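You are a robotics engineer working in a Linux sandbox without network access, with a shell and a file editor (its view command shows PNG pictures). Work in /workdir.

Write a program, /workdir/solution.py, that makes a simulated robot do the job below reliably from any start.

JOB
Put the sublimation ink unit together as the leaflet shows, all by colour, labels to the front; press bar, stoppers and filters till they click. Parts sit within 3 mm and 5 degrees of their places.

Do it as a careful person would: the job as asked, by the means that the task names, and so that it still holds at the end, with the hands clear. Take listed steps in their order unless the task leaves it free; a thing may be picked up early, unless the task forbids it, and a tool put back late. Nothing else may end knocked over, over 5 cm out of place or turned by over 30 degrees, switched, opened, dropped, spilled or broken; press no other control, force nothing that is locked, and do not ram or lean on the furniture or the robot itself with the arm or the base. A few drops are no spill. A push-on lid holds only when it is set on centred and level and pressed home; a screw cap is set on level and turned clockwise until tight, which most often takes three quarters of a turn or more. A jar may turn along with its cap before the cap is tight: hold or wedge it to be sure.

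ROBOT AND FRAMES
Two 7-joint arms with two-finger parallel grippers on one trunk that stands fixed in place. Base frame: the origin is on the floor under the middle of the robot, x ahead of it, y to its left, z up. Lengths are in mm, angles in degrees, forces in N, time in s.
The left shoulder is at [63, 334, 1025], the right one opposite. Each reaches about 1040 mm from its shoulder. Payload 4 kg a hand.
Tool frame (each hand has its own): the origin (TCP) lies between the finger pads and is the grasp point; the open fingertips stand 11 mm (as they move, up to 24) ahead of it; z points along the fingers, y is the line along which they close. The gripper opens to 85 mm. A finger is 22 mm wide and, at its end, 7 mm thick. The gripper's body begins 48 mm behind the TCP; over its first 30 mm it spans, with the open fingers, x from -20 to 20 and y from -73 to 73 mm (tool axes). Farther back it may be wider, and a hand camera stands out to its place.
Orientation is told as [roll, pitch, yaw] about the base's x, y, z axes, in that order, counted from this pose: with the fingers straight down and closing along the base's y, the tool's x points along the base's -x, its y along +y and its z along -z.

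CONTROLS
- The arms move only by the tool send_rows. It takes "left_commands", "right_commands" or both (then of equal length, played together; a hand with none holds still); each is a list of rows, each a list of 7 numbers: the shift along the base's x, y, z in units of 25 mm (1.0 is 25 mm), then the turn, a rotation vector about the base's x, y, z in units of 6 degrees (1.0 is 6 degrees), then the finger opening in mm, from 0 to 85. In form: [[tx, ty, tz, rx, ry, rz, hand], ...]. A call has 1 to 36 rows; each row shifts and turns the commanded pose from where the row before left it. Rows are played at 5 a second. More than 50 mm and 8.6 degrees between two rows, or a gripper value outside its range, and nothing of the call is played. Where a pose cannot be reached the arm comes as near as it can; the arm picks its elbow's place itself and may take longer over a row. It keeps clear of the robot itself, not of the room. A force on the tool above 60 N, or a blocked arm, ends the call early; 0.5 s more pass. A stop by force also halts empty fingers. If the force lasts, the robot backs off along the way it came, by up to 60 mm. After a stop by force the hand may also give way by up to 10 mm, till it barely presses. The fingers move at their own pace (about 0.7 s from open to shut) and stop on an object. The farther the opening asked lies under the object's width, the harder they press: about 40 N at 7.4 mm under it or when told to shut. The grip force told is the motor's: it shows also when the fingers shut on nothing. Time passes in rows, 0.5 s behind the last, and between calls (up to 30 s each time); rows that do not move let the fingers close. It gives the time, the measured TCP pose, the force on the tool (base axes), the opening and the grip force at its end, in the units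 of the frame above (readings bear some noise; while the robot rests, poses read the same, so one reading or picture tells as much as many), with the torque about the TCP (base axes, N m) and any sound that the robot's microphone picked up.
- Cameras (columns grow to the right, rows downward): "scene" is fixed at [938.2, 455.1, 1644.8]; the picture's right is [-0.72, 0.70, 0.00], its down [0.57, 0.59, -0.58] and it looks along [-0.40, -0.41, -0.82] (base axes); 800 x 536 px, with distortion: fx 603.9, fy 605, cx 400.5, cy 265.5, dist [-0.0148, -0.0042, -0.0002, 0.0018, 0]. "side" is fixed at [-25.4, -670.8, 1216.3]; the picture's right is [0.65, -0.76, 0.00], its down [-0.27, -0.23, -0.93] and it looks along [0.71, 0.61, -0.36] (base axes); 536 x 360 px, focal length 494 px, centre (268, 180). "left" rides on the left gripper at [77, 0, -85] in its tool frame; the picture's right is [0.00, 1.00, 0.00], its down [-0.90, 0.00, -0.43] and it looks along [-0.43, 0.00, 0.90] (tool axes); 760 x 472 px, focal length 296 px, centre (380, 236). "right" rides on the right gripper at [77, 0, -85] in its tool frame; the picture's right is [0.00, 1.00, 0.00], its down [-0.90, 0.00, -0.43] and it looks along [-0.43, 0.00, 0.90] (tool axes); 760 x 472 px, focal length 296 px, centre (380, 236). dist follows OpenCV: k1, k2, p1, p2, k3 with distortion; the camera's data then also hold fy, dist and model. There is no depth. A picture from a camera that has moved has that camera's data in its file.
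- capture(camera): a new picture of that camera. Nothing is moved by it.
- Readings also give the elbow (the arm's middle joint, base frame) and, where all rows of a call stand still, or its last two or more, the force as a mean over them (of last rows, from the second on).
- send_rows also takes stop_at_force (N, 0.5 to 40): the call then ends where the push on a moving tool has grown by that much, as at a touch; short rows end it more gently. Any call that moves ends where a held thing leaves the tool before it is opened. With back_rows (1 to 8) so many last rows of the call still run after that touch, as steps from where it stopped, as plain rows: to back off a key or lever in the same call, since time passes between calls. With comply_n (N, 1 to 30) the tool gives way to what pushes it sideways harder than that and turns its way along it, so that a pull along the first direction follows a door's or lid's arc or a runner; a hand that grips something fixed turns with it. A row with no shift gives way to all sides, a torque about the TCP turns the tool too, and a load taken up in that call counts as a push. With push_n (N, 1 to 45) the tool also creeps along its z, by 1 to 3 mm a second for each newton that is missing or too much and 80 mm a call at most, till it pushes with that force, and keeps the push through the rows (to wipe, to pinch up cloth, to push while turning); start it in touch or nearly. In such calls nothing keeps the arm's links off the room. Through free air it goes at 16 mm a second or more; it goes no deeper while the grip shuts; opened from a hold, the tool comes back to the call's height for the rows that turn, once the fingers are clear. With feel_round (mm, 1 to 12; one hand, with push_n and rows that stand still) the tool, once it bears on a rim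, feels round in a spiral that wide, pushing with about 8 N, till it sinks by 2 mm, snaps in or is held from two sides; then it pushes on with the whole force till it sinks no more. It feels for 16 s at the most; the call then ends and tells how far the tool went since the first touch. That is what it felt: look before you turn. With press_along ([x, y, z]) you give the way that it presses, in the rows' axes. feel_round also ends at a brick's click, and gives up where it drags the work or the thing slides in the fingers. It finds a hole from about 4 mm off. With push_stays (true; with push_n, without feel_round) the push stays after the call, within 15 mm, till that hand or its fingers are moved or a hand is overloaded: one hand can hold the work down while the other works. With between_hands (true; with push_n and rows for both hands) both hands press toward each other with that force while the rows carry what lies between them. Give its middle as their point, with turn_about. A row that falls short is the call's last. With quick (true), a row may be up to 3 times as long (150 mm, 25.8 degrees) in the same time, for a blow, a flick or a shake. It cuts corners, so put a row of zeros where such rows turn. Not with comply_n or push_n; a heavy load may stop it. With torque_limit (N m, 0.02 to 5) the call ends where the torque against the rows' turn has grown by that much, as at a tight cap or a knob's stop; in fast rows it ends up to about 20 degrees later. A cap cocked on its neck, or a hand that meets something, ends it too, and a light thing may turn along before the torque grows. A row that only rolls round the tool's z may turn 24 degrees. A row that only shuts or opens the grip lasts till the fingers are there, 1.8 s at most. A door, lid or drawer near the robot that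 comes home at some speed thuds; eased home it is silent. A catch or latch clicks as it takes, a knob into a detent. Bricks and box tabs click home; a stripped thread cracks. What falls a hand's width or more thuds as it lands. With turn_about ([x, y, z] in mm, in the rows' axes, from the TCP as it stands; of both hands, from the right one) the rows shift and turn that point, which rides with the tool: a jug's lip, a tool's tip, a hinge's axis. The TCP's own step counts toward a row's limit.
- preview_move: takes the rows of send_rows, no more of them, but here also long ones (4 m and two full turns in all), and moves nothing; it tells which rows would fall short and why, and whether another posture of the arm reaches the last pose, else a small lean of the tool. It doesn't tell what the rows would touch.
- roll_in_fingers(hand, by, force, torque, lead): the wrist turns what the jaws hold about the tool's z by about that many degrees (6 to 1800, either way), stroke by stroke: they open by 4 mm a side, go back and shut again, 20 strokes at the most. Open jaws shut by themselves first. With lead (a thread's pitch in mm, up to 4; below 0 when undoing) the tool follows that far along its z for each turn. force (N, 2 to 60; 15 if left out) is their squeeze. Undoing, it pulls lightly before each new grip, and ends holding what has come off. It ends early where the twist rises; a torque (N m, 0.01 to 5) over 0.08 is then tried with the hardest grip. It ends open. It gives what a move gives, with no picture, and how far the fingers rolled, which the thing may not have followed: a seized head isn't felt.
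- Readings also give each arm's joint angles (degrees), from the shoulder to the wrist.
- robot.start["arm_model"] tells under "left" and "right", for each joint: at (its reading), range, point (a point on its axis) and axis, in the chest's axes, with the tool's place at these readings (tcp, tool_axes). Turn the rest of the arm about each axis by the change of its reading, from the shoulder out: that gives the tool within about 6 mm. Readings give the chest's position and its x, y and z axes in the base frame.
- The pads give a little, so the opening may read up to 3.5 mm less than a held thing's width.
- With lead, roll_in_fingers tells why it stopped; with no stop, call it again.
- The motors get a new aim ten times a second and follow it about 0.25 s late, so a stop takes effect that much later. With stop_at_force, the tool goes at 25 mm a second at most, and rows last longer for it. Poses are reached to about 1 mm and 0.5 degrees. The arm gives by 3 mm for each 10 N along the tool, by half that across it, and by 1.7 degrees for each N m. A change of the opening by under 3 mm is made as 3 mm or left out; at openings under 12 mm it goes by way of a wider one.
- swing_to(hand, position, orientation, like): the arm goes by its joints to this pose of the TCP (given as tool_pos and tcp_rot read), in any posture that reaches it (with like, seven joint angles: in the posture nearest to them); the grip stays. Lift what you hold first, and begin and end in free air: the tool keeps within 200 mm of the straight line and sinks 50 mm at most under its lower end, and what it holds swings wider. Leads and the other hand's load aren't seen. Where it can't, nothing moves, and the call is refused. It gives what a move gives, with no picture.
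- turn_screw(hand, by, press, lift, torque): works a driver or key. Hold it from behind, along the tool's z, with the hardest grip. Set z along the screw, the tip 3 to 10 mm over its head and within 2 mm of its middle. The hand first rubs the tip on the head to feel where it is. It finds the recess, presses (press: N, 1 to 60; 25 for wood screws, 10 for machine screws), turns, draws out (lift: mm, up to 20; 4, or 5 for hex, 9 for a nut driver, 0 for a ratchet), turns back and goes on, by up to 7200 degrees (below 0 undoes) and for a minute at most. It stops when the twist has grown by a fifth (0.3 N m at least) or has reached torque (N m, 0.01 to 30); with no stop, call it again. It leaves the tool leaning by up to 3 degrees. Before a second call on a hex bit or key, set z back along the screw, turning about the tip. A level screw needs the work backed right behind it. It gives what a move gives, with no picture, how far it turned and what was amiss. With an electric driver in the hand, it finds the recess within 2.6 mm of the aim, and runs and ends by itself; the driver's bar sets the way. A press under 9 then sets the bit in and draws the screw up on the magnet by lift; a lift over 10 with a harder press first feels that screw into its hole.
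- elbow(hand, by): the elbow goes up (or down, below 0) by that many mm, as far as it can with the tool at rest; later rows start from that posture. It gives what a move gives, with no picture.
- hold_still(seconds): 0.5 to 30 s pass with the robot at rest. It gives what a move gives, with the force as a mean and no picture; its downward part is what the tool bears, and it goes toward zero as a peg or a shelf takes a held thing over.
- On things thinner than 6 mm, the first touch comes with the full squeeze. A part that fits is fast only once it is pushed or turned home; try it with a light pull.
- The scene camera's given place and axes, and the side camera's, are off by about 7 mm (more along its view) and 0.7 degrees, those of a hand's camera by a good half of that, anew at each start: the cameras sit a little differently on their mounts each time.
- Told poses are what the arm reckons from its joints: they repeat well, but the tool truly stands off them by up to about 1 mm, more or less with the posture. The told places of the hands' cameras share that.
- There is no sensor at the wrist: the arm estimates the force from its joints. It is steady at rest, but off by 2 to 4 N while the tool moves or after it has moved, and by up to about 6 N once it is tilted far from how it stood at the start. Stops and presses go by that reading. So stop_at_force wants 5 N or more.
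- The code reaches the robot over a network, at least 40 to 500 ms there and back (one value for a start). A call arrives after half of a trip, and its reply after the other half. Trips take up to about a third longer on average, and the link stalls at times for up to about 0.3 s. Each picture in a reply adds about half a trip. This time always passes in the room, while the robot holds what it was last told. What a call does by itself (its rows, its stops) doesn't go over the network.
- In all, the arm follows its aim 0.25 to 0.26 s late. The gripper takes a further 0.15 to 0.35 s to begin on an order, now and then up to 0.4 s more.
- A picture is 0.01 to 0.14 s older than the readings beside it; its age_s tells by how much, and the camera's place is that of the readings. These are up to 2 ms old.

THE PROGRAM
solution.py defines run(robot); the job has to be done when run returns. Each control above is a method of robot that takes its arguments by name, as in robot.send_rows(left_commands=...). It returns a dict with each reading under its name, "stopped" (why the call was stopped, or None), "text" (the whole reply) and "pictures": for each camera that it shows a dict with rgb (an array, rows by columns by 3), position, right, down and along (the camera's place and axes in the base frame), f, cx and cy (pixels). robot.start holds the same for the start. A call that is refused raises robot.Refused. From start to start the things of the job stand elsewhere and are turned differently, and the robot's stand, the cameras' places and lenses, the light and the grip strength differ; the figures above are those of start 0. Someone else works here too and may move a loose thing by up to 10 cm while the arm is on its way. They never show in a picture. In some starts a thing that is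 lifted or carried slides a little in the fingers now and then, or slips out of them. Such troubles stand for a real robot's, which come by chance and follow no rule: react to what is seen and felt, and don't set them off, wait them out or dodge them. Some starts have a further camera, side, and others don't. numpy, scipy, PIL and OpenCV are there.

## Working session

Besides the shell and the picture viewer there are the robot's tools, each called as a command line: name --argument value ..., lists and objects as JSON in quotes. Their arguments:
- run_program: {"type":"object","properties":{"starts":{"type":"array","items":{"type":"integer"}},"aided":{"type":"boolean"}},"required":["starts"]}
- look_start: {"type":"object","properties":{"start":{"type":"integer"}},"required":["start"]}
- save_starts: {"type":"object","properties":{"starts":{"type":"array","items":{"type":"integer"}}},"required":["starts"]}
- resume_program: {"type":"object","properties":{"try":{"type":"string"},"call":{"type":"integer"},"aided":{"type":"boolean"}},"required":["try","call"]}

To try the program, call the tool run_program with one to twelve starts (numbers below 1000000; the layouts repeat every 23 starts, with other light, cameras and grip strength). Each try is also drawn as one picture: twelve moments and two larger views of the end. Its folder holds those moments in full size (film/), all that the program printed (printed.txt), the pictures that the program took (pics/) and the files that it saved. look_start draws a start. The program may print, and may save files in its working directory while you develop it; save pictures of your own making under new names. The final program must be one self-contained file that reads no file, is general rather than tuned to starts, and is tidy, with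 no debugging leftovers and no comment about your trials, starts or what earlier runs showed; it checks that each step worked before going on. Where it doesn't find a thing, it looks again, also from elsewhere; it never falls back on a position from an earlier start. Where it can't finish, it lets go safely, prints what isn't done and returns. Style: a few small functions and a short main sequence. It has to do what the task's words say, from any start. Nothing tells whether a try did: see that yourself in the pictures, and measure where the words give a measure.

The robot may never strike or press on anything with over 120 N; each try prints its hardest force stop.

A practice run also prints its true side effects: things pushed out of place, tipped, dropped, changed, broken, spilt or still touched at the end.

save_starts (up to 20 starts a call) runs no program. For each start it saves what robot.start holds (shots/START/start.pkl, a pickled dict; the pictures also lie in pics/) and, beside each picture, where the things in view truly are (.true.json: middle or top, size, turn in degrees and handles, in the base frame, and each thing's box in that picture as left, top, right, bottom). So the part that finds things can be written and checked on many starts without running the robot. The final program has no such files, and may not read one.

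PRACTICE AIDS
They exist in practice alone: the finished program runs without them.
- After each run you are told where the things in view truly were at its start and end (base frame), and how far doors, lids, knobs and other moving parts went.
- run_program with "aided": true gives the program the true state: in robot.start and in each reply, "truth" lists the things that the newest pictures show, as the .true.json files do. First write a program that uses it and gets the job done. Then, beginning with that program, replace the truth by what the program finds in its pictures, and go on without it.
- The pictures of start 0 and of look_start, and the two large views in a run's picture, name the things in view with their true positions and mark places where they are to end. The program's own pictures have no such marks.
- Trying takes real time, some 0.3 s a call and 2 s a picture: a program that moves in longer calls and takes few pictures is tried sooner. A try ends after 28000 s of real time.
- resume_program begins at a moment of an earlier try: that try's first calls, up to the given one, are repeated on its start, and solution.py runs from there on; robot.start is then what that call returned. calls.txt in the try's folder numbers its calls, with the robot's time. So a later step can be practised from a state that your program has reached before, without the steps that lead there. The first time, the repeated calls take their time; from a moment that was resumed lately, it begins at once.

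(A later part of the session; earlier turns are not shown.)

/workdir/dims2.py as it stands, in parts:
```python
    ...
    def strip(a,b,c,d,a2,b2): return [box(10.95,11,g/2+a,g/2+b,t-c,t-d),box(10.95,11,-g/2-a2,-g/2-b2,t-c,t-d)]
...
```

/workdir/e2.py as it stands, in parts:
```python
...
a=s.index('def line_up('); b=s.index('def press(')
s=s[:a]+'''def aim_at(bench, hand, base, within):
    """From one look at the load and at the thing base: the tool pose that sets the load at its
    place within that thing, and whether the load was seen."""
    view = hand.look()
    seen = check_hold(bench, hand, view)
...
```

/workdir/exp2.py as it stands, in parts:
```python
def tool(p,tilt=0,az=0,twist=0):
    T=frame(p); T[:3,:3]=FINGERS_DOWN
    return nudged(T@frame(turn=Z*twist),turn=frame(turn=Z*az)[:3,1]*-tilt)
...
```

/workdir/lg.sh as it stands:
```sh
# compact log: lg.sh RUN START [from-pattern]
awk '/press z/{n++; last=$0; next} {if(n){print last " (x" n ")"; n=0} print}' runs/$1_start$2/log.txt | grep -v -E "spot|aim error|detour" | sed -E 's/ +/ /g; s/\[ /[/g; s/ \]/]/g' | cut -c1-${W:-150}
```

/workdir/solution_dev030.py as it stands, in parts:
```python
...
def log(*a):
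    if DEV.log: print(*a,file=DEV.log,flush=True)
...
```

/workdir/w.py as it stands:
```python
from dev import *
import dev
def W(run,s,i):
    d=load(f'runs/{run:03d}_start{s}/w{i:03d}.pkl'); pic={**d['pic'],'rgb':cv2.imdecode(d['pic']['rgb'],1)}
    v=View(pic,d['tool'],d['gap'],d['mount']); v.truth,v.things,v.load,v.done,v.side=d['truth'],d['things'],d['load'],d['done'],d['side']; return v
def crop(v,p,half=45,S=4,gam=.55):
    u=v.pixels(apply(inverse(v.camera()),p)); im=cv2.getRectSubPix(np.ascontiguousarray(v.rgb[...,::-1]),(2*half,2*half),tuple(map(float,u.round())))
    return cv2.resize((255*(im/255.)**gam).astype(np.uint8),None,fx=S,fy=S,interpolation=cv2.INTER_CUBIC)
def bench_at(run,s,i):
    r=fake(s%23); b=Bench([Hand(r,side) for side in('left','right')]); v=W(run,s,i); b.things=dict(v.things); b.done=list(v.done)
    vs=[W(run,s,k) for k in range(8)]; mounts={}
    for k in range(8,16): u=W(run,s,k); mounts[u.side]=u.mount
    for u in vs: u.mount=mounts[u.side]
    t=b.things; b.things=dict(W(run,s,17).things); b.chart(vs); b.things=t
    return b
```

run_program --starts '[189,190,191,192,193,194,195]'

```text
start 189: the program ran to its end; ended at 1409 s after 790 calls; force stops 0; side effects: none; picture: runs/037_start189/film.png
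truly, at the start (base frame, mm): ink tank holder middle [749.0, 52.0, 808.0], turned -87.0 degrees; cyan ink tank middle [659.0, 226.0, 804.0], turned -95.0 degrees; magenta ink tank middle [716.0, 290.0, 804.0], turned -32.0 degrees; yellow ink tank middle [730.0, 225.0, 804.0], turned -87.0 degrees; black ink tank middle [696.0, 366.0, 804.0], turned 60.0 degrees; retaining bar middle [625.0, 108.0, 779.0], turned -62.0 degrees; cyan fill stopper middle [569.0, -123.0, 767.0], turned 92.0 degrees; magenta fill stopper middle [574.0, -70.0, 767.0], turned -91.0 degrees; yellow fill stopper middle [702.0, -159.0, 767.0], turned 90.0 degrees; black fill stopper middle [751.0, -124.0, 767.0], turned -62.0 degrees; cyan air filter middle [651.0, -84.0, 780.0], turned -90.0 degrees; magenta air filter middle [705.0, -124.0, 768.0], turned -141.0 degrees; yellow air filter middle [562.0, -15.0, 768.0], turned 139.0 degrees; black air filter middle [651.0, -126.0, 780.0], turned -90.0 degrees; plug block middle [630.0, -105.0, 766.0], turned -90.0 degrees; leaflet middle [742.0, -433.0, 893.0], turned -103.0 degrees
truly, at the end (base frame, mm): ink tank holder middle [749.0, 52.0, 808.0], turned -87.0 degrees; cyan ink tank middle [744.0, 147.0, 811.0], turned -87.0 degrees; magenta ink tank middle [746.0, 105.0, 811.0], turned -88.0 degrees; yellow ink tank middle [748.0, 63.0, 811.0], turned -87.0 degrees; black ink tank middle [750.0, 21.0, 811.0], turned -88.0 degrees; retaining bar middle [747.0, 84.0, 866.0], turned -87.0 degrees; cyan fill stopper middle [728.0, 147.0, 858.0], turned 156.0 degrees; magenta fill stopper middle [730.0, 104.0, 858.0], turned -153.0 degrees; yellow fill stopper middle [732.0, 62.0, 858.0], turned -159.0 degrees; black fill stopper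 middle [734.0, 20.0, 858.0], turned 159.0 degrees; cyan air filter middle [760.0, 148.0, 863.0], turned 33.0 degrees; magenta air filter middle [762.0, 105.0, 863.0], turned -150.0 degrees; yellow air filter middle [764.0, 63.0, 863.0], turned -112.0 degrees; black air filter middle [766.0, 22.0, 863.0], turned 2.0 degrees; window sash middle [392.0, 593.0, 1545.0], turned to 0.0 degrees (shut 0.0, open 80.0)
truly, parts that move: window sash turns from 0 (shut) to 80 (open) degrees: 0 at the start, 0 to 0 on the way, 0 at the end; sticky roll turns from 0 (shut) to 360 (open) degrees: 0 at the start, 0 to 0 on the way, 0 at the end
The unit is assembled.

start 190: the program ran to its end; ended at 1817 s after 1144 calls; force stops 0; side effects: none; picture: runs/037_start190/film.png
truly, at the start (base frame, mm): ink tank holder middle [641.0, 138.0, 808.0], turned -90.0 degrees; cyan ink tank middle [515.0, 347.0, 804.0], turned -65.0 degrees; magenta ink tank middle [514.0, 469.0, 804.0], turned -55.0 degrees; yellow ink tank middle [652.0, 340.0, 804.0], turned -92.0 degrees; black ink tank middle [606.0, 427.0, 804.0], turned -25.0 degrees; retaining bar middle [523.0, 213.0, 779.0], turned -61.0 degrees; cyan fill stopper middle [509.0, -26.0, 775.0], turned -90.0 degrees; magenta fill stopper middle [469.0, -156.0, 767.0], turned -122.0 degrees; yellow fill stopper middle [704.0, 59.0, 767.0], turned -86.0 degrees; black fill stopper middle [705.0, -65.0, 767.0], turned -11.0 degrees; cyan air filter middle [705.0, 137.0, 768.0], turned 108.0 degrees; magenta air filter middle [461.0, -19.0, 768.0], turned 79.0 degrees; yellow air filter middle [624.0, -41.0, 768.0], turned -177.0 degrees; black air filter middle [460.0, -75.0, 769.0], turned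 14.0 degrees; leaflet middle [643.0, -335.0, 893.0], turned -104.0 degrees; plug block middle [530.0, -5.0, 766.0], turned -90.0 degrees
truly, at the end (base frame, mm): ink tank holder middle [641.0, 138.0, 808.0], turned -90.0 degrees; cyan ink tank middle [640.0, 233.0, 811.0], turned -90.0 degrees; magenta ink tank middle [641.0, 191.0, 811.0], turned -90.0 degrees; yellow ink tank middle [641.0, 149.0, 811.0], turned -90.0 degrees; black ink tank middle [641.0, 107.0, 811.0], turned -90.0 degrees; retaining bar middle [640.0, 170.0, 866.0], turned -90.0 degrees; cyan fill stopper middle [624.0, 233.0, 858.0], turned -79.0 degrees; magenta fill stopper middle [625.0, 191.0, 858.0], turned 174.0 degrees; yellow fill stopper middle [625.0, 150.0, 858.0], turned 171.0 degrees; black fill stopper middle [625.0, 107.0, 858.0], turned 59.0 degrees; cyan air filter middle [656.0, 233.0, 863.0], turned 61.0 degrees; magenta air filter middle [657.0, 191.0, 863.0], turned 49.0 degrees; yellow air filter middle [657.0, 149.0, 863.0], turned 0.0 degrees; black air filter middle [657.0, 107.0, 863.0], turned 11.0 degrees; window handle middle [94.0, 619.0, 1407.0], turned to 0.0 degrees (shut 0.0, open 90.0)
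truly, parts that move: window handle turns from 0 (shut) to 90 (open) degrees: 0 at the start, 0 to 0 on the way, 0 at the end; sticky roll turns from 0 (shut) to 360 (open) degrees: 0 at the start, 0 to 3.4 on the way, 3.4 at the end
cyan tank: it slipped out of the fingers
yellow tank: it slipped out of the fingers
black tank: it slipped out of the fingers
black stopper: the fingers did not close on it
black stopper: the fingers did not close on it
black stopper: the fingers did not close on it
black stopper: the fingers did not close on it
The unit is assembled.

start 191: the program ran to its end; ended at 1317 s after 743 calls; force stops 0; side effects: none; picture: runs/037_start191/film.png
truly, at the start (base frame, mm): ink tank holder middle [691.0, 88.0, 808.0], turned -90.0 degrees; cyan ink tank middle [604.0, 309.0, 804.0], turned -91.0 degrees; magenta ink tank middle [706.0, 410.0, 804.0], turned 7.0 degrees; yellow ink tank middle [686.0, 285.0, 804.0], turned 14.0 degrees; black ink tank middle [775.0, 185.0, 804.0], turned 124.0 degrees; retaining bar middle [579.0, 156.0, 779.0], turned -66.0 degrees; cyan fill stopper middle [744.0, -78.0, 767.0], turned -80.0 degrees; magenta fill stopper middle [551.0, 309.0, 767.0], turned 155.0 degrees; yellow fill stopper middle [516.0, -113.0, 767.0], turned 66.0 degrees; black fill stopper middle [559.0, -34.0, 775.0], turned -90.0 degrees; cyan air filter middle [520.0, -166.0, 768.0], turned -28.0 degrees; magenta air filter middle [652.0, -90.0, 768.0], turned -54.0 degrees; yellow air filter middle [699.0, -87.0, 768.0], turned 3.0 degrees; black air filter middle [514.0, -67.0, 768.0], turned 105.0 degrees; plug block middle [580.0, -55.0, 766.0], turned -90.0 degrees; leaflet middle [693.0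, -385.0, 893.0], turned -104.0 degrees
truly, at the end (base frame, mm): ink tank holder middle [691.0, 88.0, 808.0], turned -90.0 degrees; cyan ink tank middle [691.0, 184.0, 811.0], turned -90.0 degrees; magenta ink tank middle [690.0, 140.0, 811.0], turned -90.0 degrees; yellow ink tank middle [691.0, 98.0, 811.0], turned -90.0 degrees; black ink tank middle [691.0, 57.0, 811.0], turned -90.0 degrees; retaining bar middle [690.0, 120.0, 866.0], turned -90.0 degrees; cyan fill stopper middle [675.0, 184.0, 858.0], turned -161.0 degrees; magenta fill stopper middle [674.0, 140.0, 858.0], turned -163.0 degrees; yellow fill stopper middle [675.0, 98.0, 858.0], turned -158.0 degrees; black fill stopper middle [675.0, 57.0, 858.0], turned 38.0 degrees; cyan air filter middle [707.0, 184.0, 863.0], turned -179.0 degrees; magenta air filter middle [706.0, 140.0, 863.0], turned -55.0 degrees; yellow air filter middle [707.0, 98.0, 863.0], turned -129.0 degrees; black air filter middle [707.0, 57.0, 863.0], turned -177.0 degrees
truly, parts that move: sticky roll turns from 0 (shut) to 360 (open) degrees: 0 at the start, 0 to 0 on the way, 0 at the end
The unit is assembled.

start 192: the program ran to its end; ended at 1307 s after 805 calls; force stops 0; side effects: none; picture: runs/037_start192/film.png
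truly, at the start (base frame, mm): ink tank holder middle [691.0, 88.0, 808.0], turned -90.0 degrees; cyan ink tank middle [595.0, 237.0, 804.0], turned 166.0 degrees; magenta ink tank middle [778.0, 297.0, 804.0], turned -47.0 degrees; yellow ink tank middle [663.0, 277.0, 804.0], turned 35.0 degrees; black ink tank middle [555.0, 313.0, 804.0], turned -36.0 degrees; retaining bar middle [507.0, 145.0, 765.0], turned -77.0 degrees; cyan fill stopper middle [734.0, -72.0, 767.0], turned -5.0 degrees; magenta fill stopper middle [519.0, -105.0, 767.0], turned 76.0 degrees; yellow fill stopper middle [516.0, -18.0, 767.0], turned -154.0 degrees; black fill stopper middle [754.0, 171.0, 767.0], turned -9.0 degrees; cyan air filter middle [519.0, -176.0, 768.0], turned 8.0 degrees; magenta air filter middle [601.0, -118.0, 780.0], turned -90.0 degrees; yellow air filter middle [743.0, -125.0, 768.0], turned -92.0 degrees; black air filter middle [669.0, -99.0, 768.0], turned 110.0 degrees; plug block middle [580.0, -55.0, 766.0], turned -90.0 degrees; leaflet middle [693.0, -385.0, 893.0], turned -104.0 degrees
truly, at the end (base frame, mm): ink tank holder middle [691.0, 88.0, 808.0], turned -90.0 degrees; cyan ink tank middle [691.0, 184.0, 811.0], turned -90.0 degrees; magenta ink tank middle [690.0, 141.0, 811.0], turned -90.0 degrees; yellow ink tank middle [691.0, 99.0, 811.0], turned -90.0 degrees; black ink tank middle [691.0, 57.0, 811.0], turned -90.0 degrees; retaining bar middle [690.0, 120.0, 866.0], turned 90.0 degrees; cyan fill stopper middle [675.0, 184.0, 858.0], turned 172.0 degrees; magenta fill stopper middle [674.0, 141.0, 858.0], turned 176.0 degrees; yellow fill stopper middle [675.0, 99.0, 858.0], turned -157.0 degrees; black fill stopper middle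 [675.0, 57.0, 858.0], turned 29.0 degrees; cyan air filter middle [707.0, 184.0, 863.0], turned 170.0 degrees; magenta air filter middle [706.0, 141.0, 863.0], turned 160.0 degrees; yellow air filter middle [707.0, 99.0, 863.0], turned -149.0 degrees; black air filter middle [707.0, 57.0, 863.0], turned -170.0 degrees
truly, parts that move: sticky roll turns from 0 (shut) to 360 (open) degrees: 0 at the start, 0 to 0 on the way, 0 at the end
black stopper: the fingers did not close on it
The unit is assembled.

start 193: the program ran to its end; ended at 1881 s after 1076 calls; force stops 0; side effects: none; picture: runs/037_start193/film.png
truly, at the start (base frame, mm): ink tank holder middle [635.0, 153.0, 808.0], turned -92.0 degrees; cyan ink tank middle [517.0, 345.0, 804.0], turned -76.0 degrees; magenta ink tank middle [723.0, 256.0, 804.0], turned 152.0 degrees; yellow ink tank middle [600.0, 355.0, 804.0], turned -117.0 degrees; black ink tank middle [710.0, 471.0, 804.0], turned -98.0 degrees; retaining bar middle [527.0, 211.0, 779.0], turned -66.0 degrees; cyan fill stopper middle [663.0, -57.0, 767.0], turned 110.0 degrees; magenta fill stopper middle [472.0, -123.0, 767.0], turned 143.0 degrees; yellow fill stopper middle [461.0, 67.0, 767.0], turned 144.0 degrees; black fill stopper middle [610.0, -72.0, 767.0], turned -18.0 degrees; cyan air filter middle [690.0, -8.0, 768.0], turned 11.0 degrees; magenta air filter middle [466.0, 15.0, 768.0], turned -117.0 degrees; yellow air filter middle [662.0, 343.0, 768.0], turned 7.0 degrees; black air filter middle [551.0, -26.0, 780.0], turned -90.0 degrees; plug block middle [530.0, -5.0, 766.0], turned -90.0 degrees; leaflet middle [643.0, -335.0, 893.0], turned -104.0 degrees
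truly, at the end (base frame, mm): ink tank holder middle [635.0, 153.0, 808.0], turned -92.0 degrees; cyan ink tank middle [637.0, 248.0, 811.0], turned -92.0 degrees; magenta ink tank middle [636.0, 205.0, 811.0], turned -92.0 degrees; yellow ink tank middle [635.0, 163.0, 811.0], turned -92.0 degrees; black ink tank middle [634.0, 122.0, 811.0], turned -92.0 degrees; retaining bar middle [635.0, 185.0, 866.0], turned -92.0 degrees; cyan fill stopper middle [621.0, 248.0, 858.0], turned -171.0 degrees; magenta fill stopper middle [620.0, 206.0, 858.0], turned -179.0 degrees; yellow fill stopper middle [619.0, 164.0, 858.0], turned -179.0 degrees; black fill stopper middle [618.0, 122.0, 858.0], turned -74.0 degrees; cyan air filter middle [653.0, 247.0, 863.0], turned 106.0 degrees; magenta air filter middle [652.0, 205.0, 863.0], turned 49.0 degrees; yellow air filter middle [651.0, 163.0, 863.0], turned 139.0 degrees; black air filter middle [650.0, 121.0, 863.0], turned 168.0 degrees
truly, parts that move: sticky roll turns from 0 (shut) to 360 (open) degrees: 0 at the start, 0 to 0 on the way, 0 at the end
black stopper: the black stopper is not where it was
black stopper: it slipped out of the fingers
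cyan filter: it slipped out of the fingers
cyan filter: the cyan filter was not found
The unit is assembled.

start 194: the program ran to its end; ended at 1384 s after 793 calls; force stops 0; side effects: none; picture: runs/037_start194/film.png
truly, at the start (base frame, mm): ink tank holder middle [697.0, 169.0, 808.0], turned -90.0 degrees; cyan ink tank middle [616.0, 346.0, 804.0], turned -83.0 degrees; magenta ink tank middle [614.0, 455.0, 804.0], turned -25.0 degrees; yellow ink tank middle [739.0, 351.0, 804.0], turned -134.0 degrees; black ink tank middle [544.0, 424.0, 804.0], turned -82.0 degrees; retaining bar middle [577.0, 200.0, 779.0], turned -65.0 degrees; cyan fill stopper middle [516.0, -46.0, 767.0], turned 24.0 degrees; magenta fill stopper middle [559.0, 58.0, 775.0], turned -90.0 degrees; yellow fill stopper middle [512.0, 73.0, 767.0], turned 116.0 degrees; black fill stopper middle [559.0, 16.0, 775.0], turned -90.0 degrees; cyan air filter middle [647.0, -8.0, 768.0], turned 68.0 degrees; magenta air filter middle [655.0, -71.0, 768.0], turned 3.0 degrees; yellow air filter middle [601.0, 58.0, 780.0], turned -90.0 degrees; black air filter middle [723.0, -62.0, 768.0], turned 165.0 degrees; leaflet middle [687.0, -330.0, 893.0], turned -106.0 degrees; plug block middle [580.0, -5.0, 766.0], turned -90.0 degrees
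truly, at the end (base frame, mm): ink tank holder middle [697.0, 169.0, 808.0], turned -90.0 degrees; cyan ink tank middle [697.0, 265.0, 811.0], turned -90.0 degrees; magenta ink tank middle [697.0, 221.0, 811.0], turned -90.0 degrees; yellow ink tank middle [696.0, 179.0, 811.0], turned -90.0 degrees; black ink tank middle [697.0, 138.0, 811.0], turned -90.0 degrees; retaining bar middle [696.0, 201.0, 866.0], turned -90.0 degrees; cyan fill stopper middle [681.0, 265.0, 858.0], turned 175.0 degrees; magenta fill stopper middle [681.0, 222.0, 858.0], turned -62.0 degrees; yellow fill stopper middle [680.0, 180.0, 858.0], turned 159.0 degrees; black fill stopper middle [681.0, 138.0, 858.0], turned -39.0 degrees; cyan air filter middle [713.0, 264.0, 863.0], turned -164.0 degrees; magenta air filter middle [713.0, 221.0, 863.0], turned -161.0 degrees; yellow air filter middle [712.0, 179.0, 863.0], turned -50.0 degrees; black air filter middle [713.0, 138.0, 863.0], turned -147.0 degrees
truly, parts that move: sticky roll turns from 0 (shut) to 360 (open) degrees: 0 at the start, 0 to 0 on the way, 0 at the end
yellow tank: it slipped out of the fingers
black filter: it slipped out of the fingers
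The unit is assembled.

start 195: the program ran to its end; ended at 1918 s after 1313 calls; force stops 0; side effects: none; picture: runs/037_start195/film.png
truly, at the start (base frame, mm): ink tank holder middle [722.0, 154.0, 808.0], turned -80.0 degrees; cyan ink tank middle [582.0, 355.0, 804.0], turned -89.0 degrees; magenta ink tank middle [752.0, 482.0, 804.0], turned -25.0 degrees; yellow ink tank middle [701.0, 355.0, 804.0], turned -34.0 degrees; black ink tank middle [582.0, 432.0, 804.0], turned 64.0 degrees; retaining bar middle [584.0, 204.0, 779.0], turned -55.0 degrees; cyan fill stopper middle [667.0, -19.0, 767.0], turned -167.0 degrees; magenta fill stopper middle [640.0, -66.0, 767.0], turned -110.0 degrees; yellow fill stopper middle [517.0, -141.0, 767.0], turned -113.0 degrees; black fill stopper middle [511.0, -103.0, 767.0], turned 180.0 degrees; cyan air filter middle [518.0, -46.0, 768.0], turned 49.0 degrees; magenta air filter middle [601.0, -68.0, 780.0], turned -90.0 degrees; yellow air filter middle [681.0, -82.0, 768.0], turned -121.0 degrees; black air filter middle [745.0, -74.0, 768.0], turned -24.0 degrees; plug block middle [580.0, -5.0, 766.0], turned -90.0 degrees; leaflet middle [693.0, -335.0, 893.0], turned -104.0 degrees
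truly, at the end (base frame, mm): ink tank holder middle [722.0, 154.0, 808.0], turned -80.0 degrees; cyan ink tank middle [706.0, 247.0, 811.0], turned -81.0 degrees; magenta ink tank middle [713.0, 206.0, 811.0], turned -80.0 degrees; yellow ink tank middle [720.0, 165.0, 811.0], turned -81.0 degrees; black ink tank middle [727.0, 124.0, 811.0], turned -81.0 degrees; retaining bar middle [716.0, 186.0, 866.0], turned -81.0 degrees; cyan fill stopper middle [667.0, -19.0, 767.0], turned -167.0 degrees; magenta fill stopper middle [718.0, 205.0, 862.0], turned -87.0 degrees; yellow fill stopper middle [517.0, -141.0, 767.0], turned -113.0 degrees; black fill stopper middle [511.0, -103.0, 767.0], turned 180.0 degrees; cyan air filter middle [518.0, -46.0, 768.0], turned 49.0 degrees; magenta air filter middle [601.0, -68.0, 780.0], turned -90.0 degrees; yellow air filter middle [681.0, -82.0, 768.0], turned -121.0 degrees; black air filter middle [745.0, -74.0, 768.0], turned -24.0 degrees
truly, parts that move: sticky roll turns from 0 (shut) to 360 (open) degrees: 0 at the start, 0 to 0 on the way, 0 at the end
magenta stopper: it slipped out of the fingers
magenta stopper: the magenta stopper was not found
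magenta stopper: the magenta stopper was not found
magenta stopper: the magenta stopper was not found
magenta stopper: the magenta stopper was not found
magenta stopper: the magenta stopper is not where it was
magenta stopper: the magenta stopper was not found
magenta stopper: the magenta stopper was not found
Not done: magenta stopper, yellow stopper, cyan stopper, black stopper, magenta filter, yellow filter, cyan filter, black filter
```

```bash
cd /workdir && W=170 sh lg.sh 037 195 | sed -n '/magenta stopper plan/,$p' | head -70; grep -n "slipped\|gap" runs/037_start195/moves.txt | grep -n -B6 -A2 "gap [0-5]\.[0-9] " | tail -20 | cut -c1-220
```

```text
magenta stopper plan left cost 7.6 14 12 lean 50 tilt 40>50 final t 440
 w53 sighting magenta stopper | 0.55 [635.9 -74.3 768.] yaw 70.1 z [0.34, 0.94, 0.0] moved [0.2 1.5 1.] 0.1
 w54 hold magenta stopper | 0.43 [695.2 202.1 889.4] yaw 109.6 z [0.02, 0.01, 1.0] moved [-0.7 -0.9 -0.5] 1.2
 w54 sighting holder | 0.58 [714.7 183.9 759.] yaw -81.1 z [0.0, 0.0, 1.0] moved [-0.8 -1.3 -1.] 0.7
 w55 hold magenta stopper | 0.49 [694.3 201.8 862.] yaw 108.8 z [0.01, 0.0, 1.0] moved [-0.7 -0.1 -0.1] 0.6
 w55 sighting holder | 0.61 [715.4 184.1 759.1] yaw -81.5 z [0.0, 0.0, 1.0] moved [0.6 0.2 -0.9] 0.4
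 sunk to 7.3 [-2.4 0.1 2.]
 sunk to 7.1 [-1.6 0. 2.8]
TROUBLE magenta stopper it slipped out of the fingers
 w58 inspect magenta stopper
 w61 inspect magenta stopper
 w64 inspect magenta stopper
 w67 inspect magenta stopper | 0.15 [719.6 53.9 820.3] yaw -180.0 z [0.0, 0.0, -1.0] | 0.07 | 0.07
 w70 inspect magenta stopper | 0.02 [661.3 182.2 854.] yaw 74.3 z [0.27, 0.96, 0.0] | 0.01 | 0.01
 push left tilt 0 touch -8.2
TROUBLE magenta stopper the magenta stopper was not found
 w89 inspect magenta stopper | 0.07 [823.2 302.1 767.] yaw 9.4 z [0.99, 0.16, 0.0] | 0.07 | 0.01
 w92 inspect magenta stopper | 0.07 [833.8 310.5 779.8] yaw -180.0 z [0.0, 0.0, -1.0] | 0.07 | 0.05
 w95 inspect magenta stopper | 0.07 [860.6 309.3 779.8] yaw -180.0 z [0.0, 0.0, -1.0] | 0.07 | 0.06
 w98 inspect magenta stopper
 w101 inspect magenta stopper | 0.08 [719.8 52.6 820.3] yaw 180.0 z [0.0, -0.0, -1.0] | 0.06 | 0.02
 w104 inspect magenta stopper | 0.03 [658.8 200.1 866.8] yaw -180.0 z [0.0, 0.0, -1.0] | 0.02 | 0.01
 w106 inspect magenta stopper | 0.10 [873.9 343.3 779.8] yaw -180.0 z [0.0, 0.0, -1.0] | 0.08 | 0.03
 w109 inspect magenta stopper | 0.15 [829. 308.9 779.8] yaw -180.0 z [0.0, 0.0, -1.0] | 0.13
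 w112 inspect magenta stopper
 w113 inspect magenta stopper
TROUBLE magenta stopper the magenta stopper was not found
 w116 inspect magenta stopper
 w119 inspect magenta stopper
 w122 inspect magenta stopper | 0.08 [707.2 69.8 807.5] yaw -57.5 z [0.54, -0.84, 0.0] | 0.05 | 0.04
 w125 inspect magenta stopper | 0.08 [720.1 204. 866.8] yaw 180.0 z [0.0, -0.0, -1.0] | 0.04 | 0.00
 w127 inspect magenta stopper | 0.07 [885.5 338.1 779.8] yaw 180.0 z [0.0, -0.0, -1.0] | 0.06 | 0.03
 w130 inspect magenta stopper | 0.08 [828.3 320.1 779.8] yaw 180.0 z [0.0, -0.0, -1.0] | 0.07 | 0.00
 w133 inspect magenta stopper
 w134 inspect magenta stopper
TROUBLE magenta stopper the magenta stopper was not found
 w153 inspect magenta stopper | 0.14 [831.1 297.5 779.8] yaw -180.0 z [0.0, 0.0, -1.0] | 0.11 | 0.09
 w156 inspect magenta stopper
 w159 inspect magenta stopper | 0.04 [734.8 53.2 820.3] yaw 180.0 z [0.0, -0.0, -1.0] | 0.04 | 0.03
 w162 inspect magenta stopper | 0.12 [720.7 203.8 866.8] yaw 180.0 z [0.0, -0.0, -1.0] | 0.03 | 0.02
 w164 inspect magenta stopper | 0.08 [873.5 343.1 779.8] yaw 180.0 z [0.0, -0.0, -1.0] | 0.05 | 0.05
 w167 inspect magenta stopper | 0.13 [829.6 306.8 779.8] yaw -180.0 z [0.0, 0.0, -1.0] | 0.07 | 0.04
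 w170 inspect magenta stopper
 w171 inspect magenta stopper
TROUBLE magenta stopper the magenta stopper was not found
 w174 inspect magenta stopper | 0.13 [830.2 299.2 779.8] yaw -180.0 z [0.0, 0.0, -1.0] | 0.11 | 0.07
 w176 inspect magenta stopper
 w179 inspect magenta stopper
 w182 inspect magenta stopper | 0.10 [720.1 54.5 820.3] yaw -180.0 z [0.0, 0.0, -1.0] | 0.05 | 0.05
 w185 inspect magenta stopper | 0.35 [723.3 201.9 866.8] yaw 180.0 z [0.0, -0.0, -1.0] | 0.03 | 0.01
magenta stopper plan right cost 36.8 14 12 lean 135 tilt 45>45 [611. 332. 769.5] t 1430
 w186 sighting magenta stopper | 0.24 [722.4 206.3 866.8] yaw 180.0 z [0.0, -0.0, -1.0] moved [-0.9 4.4 -0.] 0.0
TROUBLE magenta stopper the magenta stopper is not where it was
 w205 inspect magenta stopper | 0.07 [894.6 313.4 779.8] yaw 180.0 z [0.0, -0.0, -1.0] | 0.05 | 0.05
 w208 inspect magenta stopper | 0.09 [834.8 308.6 779.8] yaw -180.0 z [0.0, 0.0, -1.0] | 0.04 | 0.04
 w211 inspect magenta stopper | 0.10 [836.2 301.9 779.8] yaw 180.0 z [0.0, -0.0, -1.0] | 0.09 | 0.08
 w214 inspect magenta stopper
 w217 inspect magenta stopper | 0.09 [720. 52.9 820.3] yaw 180.0 z [0.0, -0.0, -1.0] | 0.07 | 0.06
 w220 inspect magenta stopper | 0.15 [720.8 201.5 866.8] yaw 180.0 z [0.0, -0.0, -1.0] | 0.05
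 w222 inspect magenta stopper | 0.07 [874. 342.7 779.8] yaw 180.0 z [0.0, -0.0, -1.0] | 0.04 | 0.03
 w225 inspect magenta stopper | 0.14 [830.1 307.2 779.8] yaw -180.0 z [0.0, 0.0, -1.0] | 0.09 | 0.05
 w228 inspect magenta stopper
 w229 inspect magenta stopper
TROUBLE magenta stopper the magenta stopper was not found
 w232 inspect magenta stopper
 w235 inspect magenta stopper
 w238 inspect magenta stopper | 0.09 [720.4 54.1 820.3] yaw -180.0 z [0.0, 0.0, -1.0] | 0.02 | 0.01
 w241 inspect magenta stopper | 0.02 [724.2 183.1 854.] yaw 83.5 z [0.11, 0.99, 0.0] | 0.02 | 0.01
 w243 inspect magenta stopper | 0.09 [875.6 342.4 779.8] yaw 180.0 z [0.0, -0.0, -1.0] | 0.04 | 0.03
 w246 inspect magenta stopper | 0.13 [830.4 308.2 779.8] yaw -180.0 z [0.0, 0.0, -1.0] | 0.09 | 0.08
255-255:w56 l t 489.1 p [677.5 193.7 880.1] aim-p [0.1 0.  0.2] F [-1.2  0.  -0.5] gap 9.2 ff 0.0 q [30, 41, 2, 107, 103, 35, 39] 
256-256:w56 l t 490.2 p [677.2 193.4 950.7] aim-p [ 0.4  0.3 -0.4] F [-0.8  0.3 -0.4] gap 9.2 ff 0.0 q [30, 33, 2, 105, 88, 34, 58] 
--
317-317:w69 l t 592.9 p [696.6  81.  939.3] aim-p [-0.   0.3  0.1] F [-1.   1.4  1.6] gap 85.1 ff 0.1 q [26, 42, 1, 70, 12, 48, -32] 
318-318:w69 l t 595.2 p [578.2 178.6 937.2] aim-p [ 0.1 -0.4  0.6] F [-1.1 -0.2  1.2] gap 85.1 ff 0.0 q [22, 23, 1, 105, 17, 29, -35] 
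319-319:w69 l t 595.9 p [578.8 178.8 937.8] aim-p [0.2 0.  0.1] F [-0.9 -0.5  1.5] gap 85.1 ff 0.2 q [22, 23, 1, 105, 17, 29, -34] 
320-320:w70 l t 596.8 p [579.  178.8 938. ] aim-p [-0.   0.  -0.1] F [-0.7 -0.5  1.5] gap 85.1 ff 0.1 q [22, 23, 1, 105, 17, 29, -34] 
321-321:w70 l t 599.1 p [696.9 294.9 938.7] aim-p [-0.  -0.2  0.7] F [-0.4 -0.8 -0.6] gap 85.1 ff 0.0 q [4, 35, 0, 83, 2, 39, -5] 
322-322:w70 l t 599.9 p [696.9 294.8 939.5] aim-p [ 0.2  0.7 -0. ] F [-0.3 -0.9 -0.9] gap 85.1 ff 0.1 q [4, 35, 0, 83, 2, 39, -5] 
323:323:w71 l t 602.3 p [696.9 295.2 939.4] aim-p [0.2 0.3 0.1] F [-0.5 -0.1 -0.3] gap 0.0 ff 24.1 q [4, 35, 0, 83, 2, 39, -5] 
324:324:w71 l t 604.2 p [709.  249.3 936.6] aim-p [ 0.6 -0.3  0.1] F [-1.7  0.1  0.3] gap 0.0 ff 24.1 q [7, 44, -2, 63, 3, 62, 6] 
325:325:w71 l t 606.1 p [696.  201.1 941.4] aim-p [0.3 0.6 0.6] F [-1.2  2.5 -0.7] gap 0.0 ff 24.6 q [11, 53, -1, 42, 1, 85, 18] 
326:326:w71 l t 606.9 p [696.5 202.8 922. ] aim-p [-0.  -0.3  0. ] F [-0.2 -1.   0.4] gap 0.0 ff 24.3 q [11, 53, -1, 45, 1, 82, 18] 
327:327:w71 l t 609.1 p [696.6 202.7 883.8] aim-p [-0.1 -0.2  0.2] F [ 0.2 -1.6  1.1] gap 0.0 ff 24.0 q [11, 55, -1, 49, 1, 76, 18] 
328:328:w71 l t 610.0 p [696.3 202.7 914.6] aim-p [ 0.2 -0.2 -0.6] F [-0.3  0.1 -1.4] gap 0.0 ff 24.2 q [11, 53, -1, 46, 1, 80, 18] 
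329:329:w71 l t 610.8 p [696.4 202.7 914.1] aim-p [-0.1  0.   0.5] F [-0.3  0.3 -1.6] gap 0.0 ff 24.3 q [11, 54, -1, 46, 1, 80, 18] 
330:330:w71 l t 612.2 p [696.3 202.7 914.5] aim-p [0.  0.  0.1] F [-0.6 -0.5 -1.4] gap 5.9 ff 0.1 q [11, 53, -1, 46, 1, 80, 18] 
331:331:w71 l t 613.0 p [696.  202.8 934. ] aim-p [ 0.3 -0.1  0.6] F [-0.1  1.4  0.1] gap 5.9 ff 0.0 q [11, 53, -1, 44, 1, 83, 18] 
332-332:w71 l t 614.8 p [696.3 202.6 934.4] aim-p [0.  0.1 0.2] F [0.5 1.4 0. ] gap 85.1 ff 0.1 q [11, 53, -1, 43, 1, 84, 18] 
333-333:w71 l t 616.8 p [ 634.6  236.1 1031.5] aim-p [-0.  -0.2 -0.1] F [-2.2  0.7 -1.5] gap 85.1 ff 0.1 q [10, 29, 0, 72, 3, 66, 4] 
```

View /workdir/runs/037_start195/film.png

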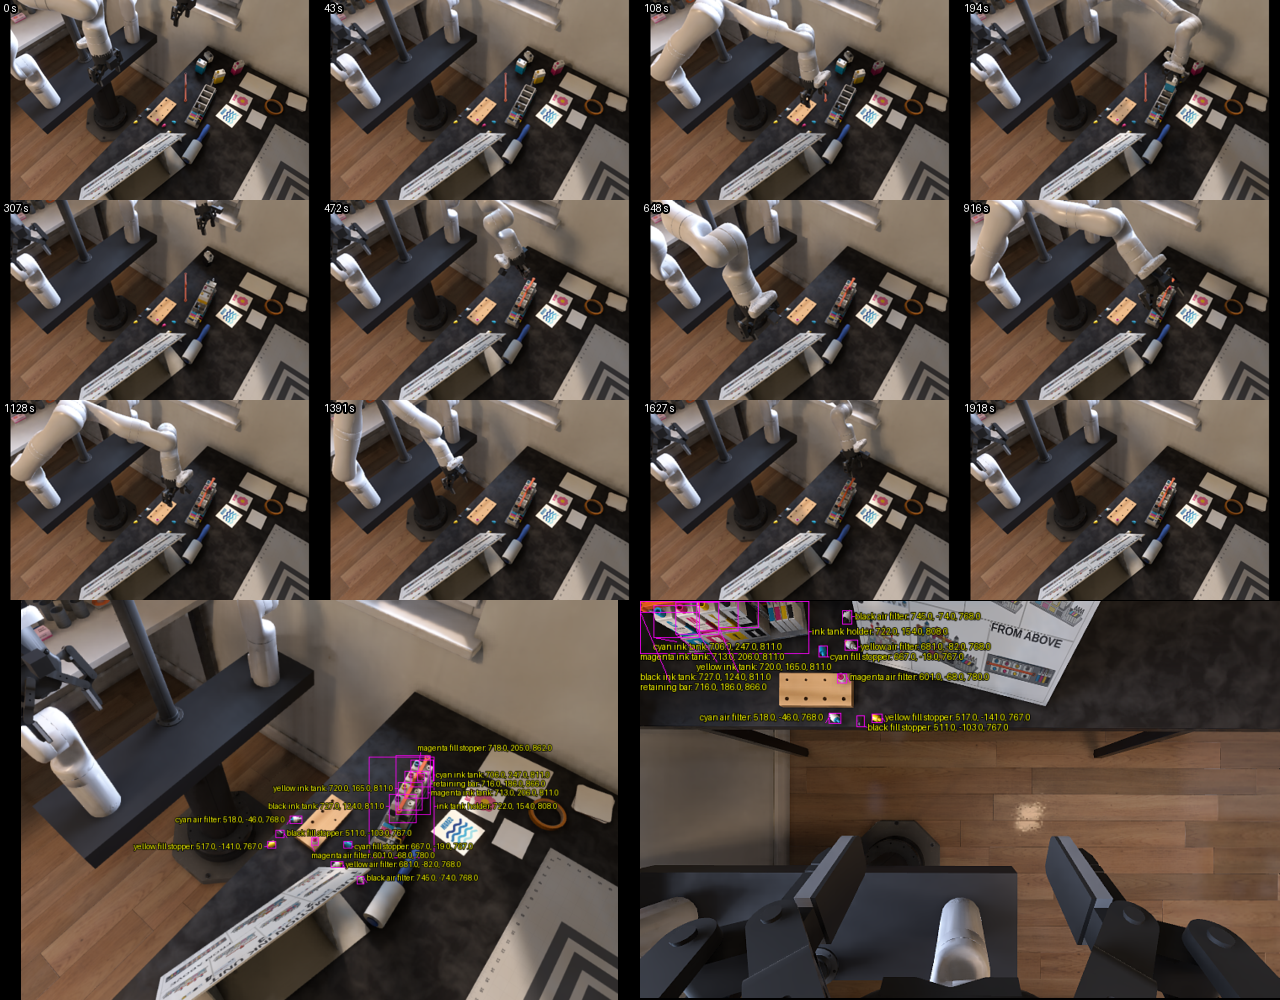

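```bash
cd /workdir && export OMP_NUM_THREADS=1 OPENBLAS_NUM_THREADS=1 && sed -n 236,256p runs/037_start195/moves.txt | cut -c1-330; cat > k70.py <<'E'
from w import *
ims=[]
for i in (53,54,55):
    v=W(37,195,i); ims.append(crop(v,v.tool[:3,3]+v.tool[:3,2]*(15 if i>53 else 60),half=60,S=3))
for i in (68,69,70,183,184,185):
    v=W(37,195,i); ims.append(crop(v,np.array([718,205,862.]),half=45,S=4))
cv2.imwrite('v/a.png',np.vstack([np.hstack(ims[i:i+3]) for i in (0,3,6)]))
E
python k70.py
```

```text
w53 l t 454.2 p [ 534.4  147.  1163.2] aim-p [-0.1 -0.   0. ] F [-1.1 -0.2 -1.2] gap 25.9 ff 0.0 q [8, 18, -3, 68, -19, 84, 48] 
w53 l t 457.5 p [645.7 -50.3 937. ] aim-p [-0.3 -0.4  0.2] F [-2.4  0.8 -1.1] gap 25.9 ff 0.1 q [16, 62, -2, 37, -39, 85, 98] 
w53 l t 459.1 p [645.7 -49.1 836.8] aim-p [-0.4 -0.3  0.2] F [-0.9 -0.7 -1.5] gap 25.9 ff 0.0 q [16, 67, -1, 44, -41, 76, 107] 
w54 l t 460.0 p [645.3 -47.9 818.9] aim-p [ 0.2  0.1 -0.9] F [ 0.7 -1.4 -2.6] gap 25.9 ff 0.1 q [16, 68, -1, 45, -41, 74, 108] 
w54 l t 461.8 p [645.6 -47.4 787.5] aim-p [-0.1 -0.4  0.5] F [-1.6  0.  -2.3] gap 25.9 ff 0.1 q [16, 71, -2, 45, -41, 72, 110] 
w54 l t 463.7 p [645.7 -47.5 787.7] aim-p [-0.2 -0.3  0.3] F [-1.5  0.3 -2.3] gap 12.8 ff 23.8 q [16, 71, -2, 45, -41, 72, 110] 
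w54 l t 464.8 p [645.2 -47.6 837.4] aim-p [ 0.3 -0.2  0.6] F [-1.  -0.8 -2.7] gap 12.8 ff 23.8 q [16, 67, -2, 44, -40, 76, 106] 
w54 l t 466.4 p [645.5 -47.6 937.7] aim-p [ 0.  -0.2  0.3] F [-0.7 -1.2 -4.3] gap 12.8 ff 23.8 q [16, 62, 0, 38, -40, 85, 99] 
w54 l t 469.1 p [650.9  68.8 912. ] aim-p [-0.1 -0.1 -0.7] F [-1.  -1.9 -1.1] gap 12.8 ff 23.4 q [20, 51, -1, 52, -6, 74, 86] 
w54 l t 471.5 p [680.1 173.1 976.6] aim-p [ 0.3  0.2 -0.5] F [-1.2  0.5  0.7] gap 12.8 ff 23.5 q [26, 40, 0, 68, 26, 63, 74] 
w54 l t 473.7 p [696.9 220.1 974.3] aim-p [-0.1  0.1 -0.3] F [-0.9  0.7  1.4] gap 12.8 ff 23.1 q [27, 36, 1, 85, 54, 49, 69] 
w54 l t 475.9 p [676.9 196.1 949.1] aim-p [-0.2 -0.8 -0.2] F [-1.7 -0.2  2.2] gap 12.8 ff 23.1 q [28, 33, 0, 103, 83, 35, 63] 
w54 l t 477.0 p [677.1 196.3 919. ] aim-p [0.2 0.2 0.1] F [-1.7  0.2  2. ] gap 12.8 ff 23.6 q [29, 36, 1, 105, 89, 34, 55] 
w55 l t 479.0 p [676.2 196.2 891.2] aim-p [ 0.7  0.2 -0.1] F [-1.3 -0.2  1.8] gap 13.1 ff 23.2 q [30, 40, 3, 107, 100, 34, 43] 
w56 l t 480.7 p [678.  196.8 886.3] aim-p [ 0.1  0.2 -0.2] F [-1.9 -0.9  1.3] gap 13.1 ff 23.7 q [30, 41, 3, 107, 102, 34, 41] 
w56 l t 482.0 p [678.1 196.7 883.4] aim-p [0. 0. 0.] F [-2.4  0.1  2. ] gap 13.1 ff 23.9 q [30, 41, 3, 108, 103, 35, 39] {'stopped': "stopped in row 2 (left hand): the force on the tool changed by as much as was asked; the commanded pose now lies on the row's line, as far along as the tool got", 'stopped in row 2 (left hand)': "
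w56 l t 483.2 p [678.1 196.5 883.2] aim-p [0. 0. 0.] F [-1.6  0.   2.8] gap 13.1 ff 23.9 q [30, 41, 3, 108, 104, 35, 39] {'stopped': "stopped in row 1 (left hand): the force on the tool changed by as much as was asked; the commanded pose now lies on the row's line, as far along as the tool got", 'stopped in row 1 (left hand)': "
w56 l t 486.9 p [677.6 193.7 880.3] aim-p [0. 0. 0.] F [-1.3  0.1 -0.5] gap 3.6 ff 0.0 q [30, 41, 2, 107, 103, 35, 39] {'stopped': 'stopped in row 2 (left hand): the held thing left the tool; the commanded pose is now the measured one', 'the left tool went since the first touch': [-0.8, -2.8, -3.0], 'stopped in row 2 (left hand)
w56 l t 487.7 p [677.5 193.7 880.2] aim-p [0.1 0.  0.1] F [-1.2  0.  -0.4] gap 3.6 ff 0.0 q [30, 41, 2, 107, 103, 35, 39] 
w56 l t 489.1 p [677.5 193.7 880.1] aim-p [0.1 0.  0.2] F [-1.2  0.  -0.5] gap 9.2 ff 0.0 q [30, 41, 2, 107, 103, 35, 39] 
w56 l t 490.2 p [677.2 193.4 950.7] aim-p [ 0.4  0.3 -0.4] F [-0.8  0.3 -0.4] gap 9.2 ff 0.0 q [30, 33, 2, 105, 88, 34, 58] 
```

View /workdir/v/a.png

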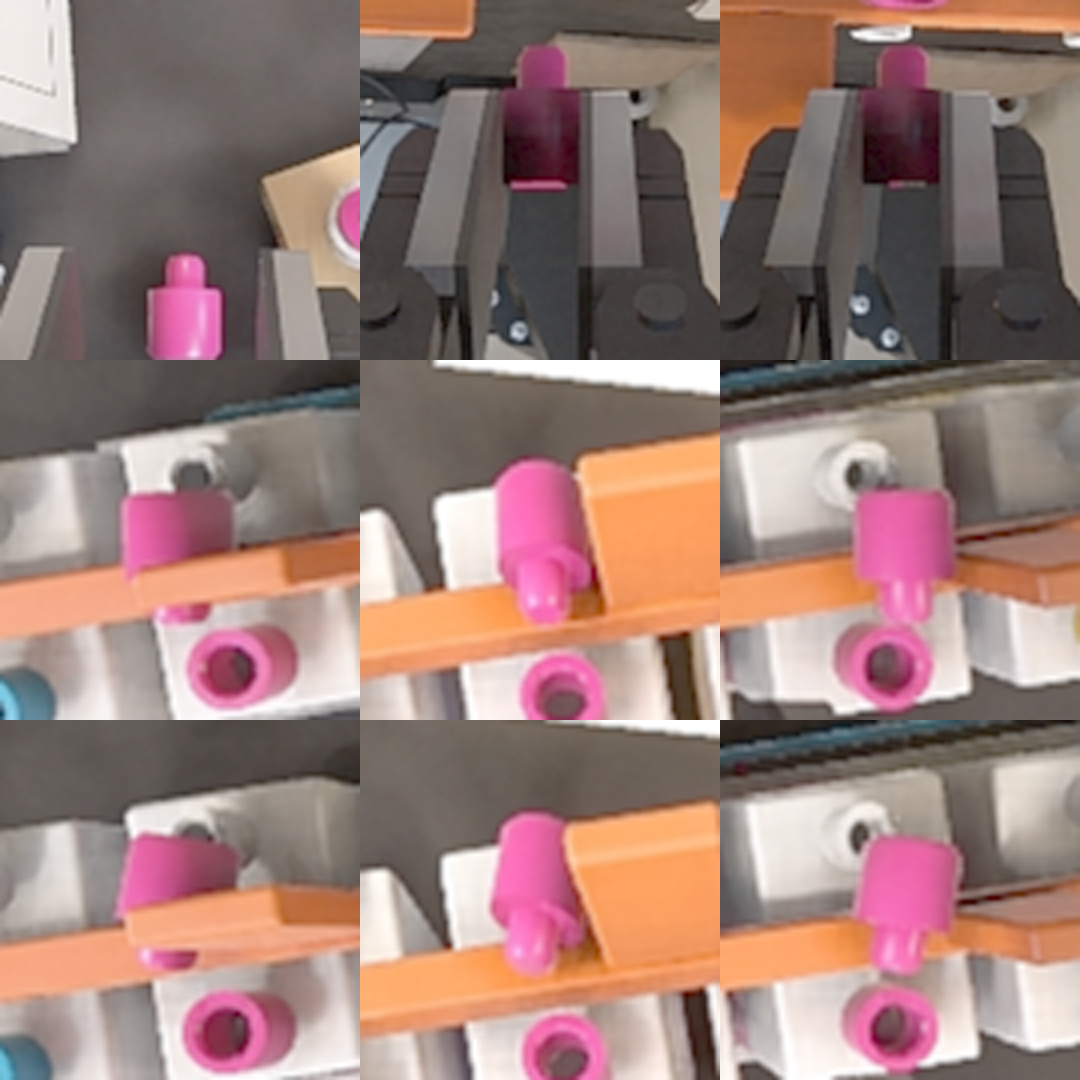

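```bash
cd /workdir && cat > k71.py <<'E'
import glob,re,collections
rows=[]
for f in sorted(glob.glob('runs/03[3-7]_start*/log.txt')):
    cur=None
    for l in open(f):
        m=re.match(r'(\w+) (stopper|filter) plan (\w+) cost ([\d.]+) (\d+) (\d+) lean (\d+) tilt (\d+)>(\d+) (final|\[.*?\])',l)
        if ' plan ' in l:
            cur=None
            if m: cur=dict(f=f[5:8]+'/'+f[14:-8],kind=m[2],col=m[1],lean=int(m[7]),t0=int(m[8]),t1=int(m[9]),final=m[10]=='final',ev=[]); rows.append(cur)
        elif cur:
            if 'sunk to' in l: cur['ev'].append('s'+l.split()[2])
            elif 'felt to' in l: cur['ev'].append('F'+l.split()[2]+('!' if 'snap' in l or 'click' in l else ''))
            elif 'miss' in l: cur['ev'].append('m'+l.split()[1])
            elif 'TROUBLE' in l: cur['ev'].append('T:'+l.strip()[-28:]); cur=None
            elif 'push' in l: cur['ev'].append('P')
n=collections.Counter()
for r in rows:
    if not r['final']: n['nonfinal']+=1
    else:
        ev=r['ev']; felt=any(e[0]=='F' for e in ev); tr=[e for e in ev if e[0]=='T']
        key=(r['kind'],r['lean']); n[key]+=1
        if felt or (tr and len(ev)>1): n[key+('hard',)]+=1; print(r['f'],r['col'],r['kind'],r['lean'],r['t0'],r['t1'],' '.join(ev))
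print(sorted(n.items(),key=str))
E
python k71.py
```

```text
034/137 cyan stopper 35 55 35 s8.7 s8.8 F2.2 s8.1 s8.1 F3.5 s7.7 s7.9 F3.1 T:yan stopper it did not go in
034/137 black stopper 50 41 50 s7.2 s7.4 T:t slipped out of the fingers
034/138 magenta stopper 90 10 90 s8.7 s3.8 F0.6 s9.7 s9.9 F3.4 s1.8
034/138 yellow stopper 90 0 90 s6.2 s5.7 F-1.8 m1.7
034/138 cyan stopper 90 0 90 s5.0 F-3.7 m3.6 s2.7 T: black stopper was not found
034/140 magenta stopper 35 55 35 s7.7 s7.4 F-1.9 m2.6
034/140 yellow stopper 90 0 90 s4.7 F-2.5 m1.3
034/140 cyan stopper 80 10 80 s4.2 F-3.9 m2.3
034/140 black filter 65 25 65 s6.5 s6.6 F-2.8 m1.4 s0.8
035/172 cyan stopper 90 0 90 s6.8 s6.0 F-2.1 m2.8 s0.9
036/178 cyan stopper 90 0 90 s5.6 F-2.9 m3.2 s7.0 s6.4 F-1.0 m3.0 s9.7 s9.6 F-2.3 m1.8
036/180 cyan stopper 90 0 90 s7.4 s7.4 F-2.4 m2.7
036/187 magenta stopper 27 27 27 s7.9 s7.9 F-1.6 m2.8 s8.1 s7.6 F-1.4 m3.0 s2.6
036/188 black stopper 90 0 90 s4.7 F0.3 s5.6 s5.6 F1.7 s7.3 s7.1 F2.2 T:ack stopper it did not go in
036/188 black stopper 90 0 90 s8.0 s8.1 F1.8 s5.7 F1.7 s8.7 s8.7 F2.8 T:ack stopper it did not go in
036/188 black stopper 90 0 90 s8.5 s8.5 F1.8 s7.0 s7.2 F1.8 s5.1 F-0.5 m4.3 T:ack stopper it did not go in
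037/190 magenta stopper 90 0 90 s5.3 F-4.1 m2.6
037/190 yellow stopper 90 0 90 s5.0 F-4.5 m3.2 s5.8 F-3.1 m1.6
037/192 black stopper 80 10 80 s7.3 s7.2 F-2.3 m1.6
037/195 magenta stopper 50 40 50 s7.3 s7.1 T:t slipped out of the fingers
[('nonfinal', 93), (('filter', 0), 24), (('filter', 20), 24), (('filter', 27), 9), (('filter', 35), 1), (('filter', 50), 2), (('filter', 65), 25), (('filter', 65, 'hard'), 1), (('filter', 80), 1), (('filter', 90), 3), (('stopper', 0), 14), (('stopper', 27), 8), (('stopper', 27, 'hard'), 1), (('stopper', 35), 10), (('stopper', 35, 'hard'), 2), (('stopper', 50), 3), (('stopper', 50, 'hard'), 2), (('stopper', 65), 1), (('stopper', 80), 7), (('stopper', 80, 'hard'), 2), (('stopper', 90), 74), (('stopper', 90, 'hard'), 12)]
```

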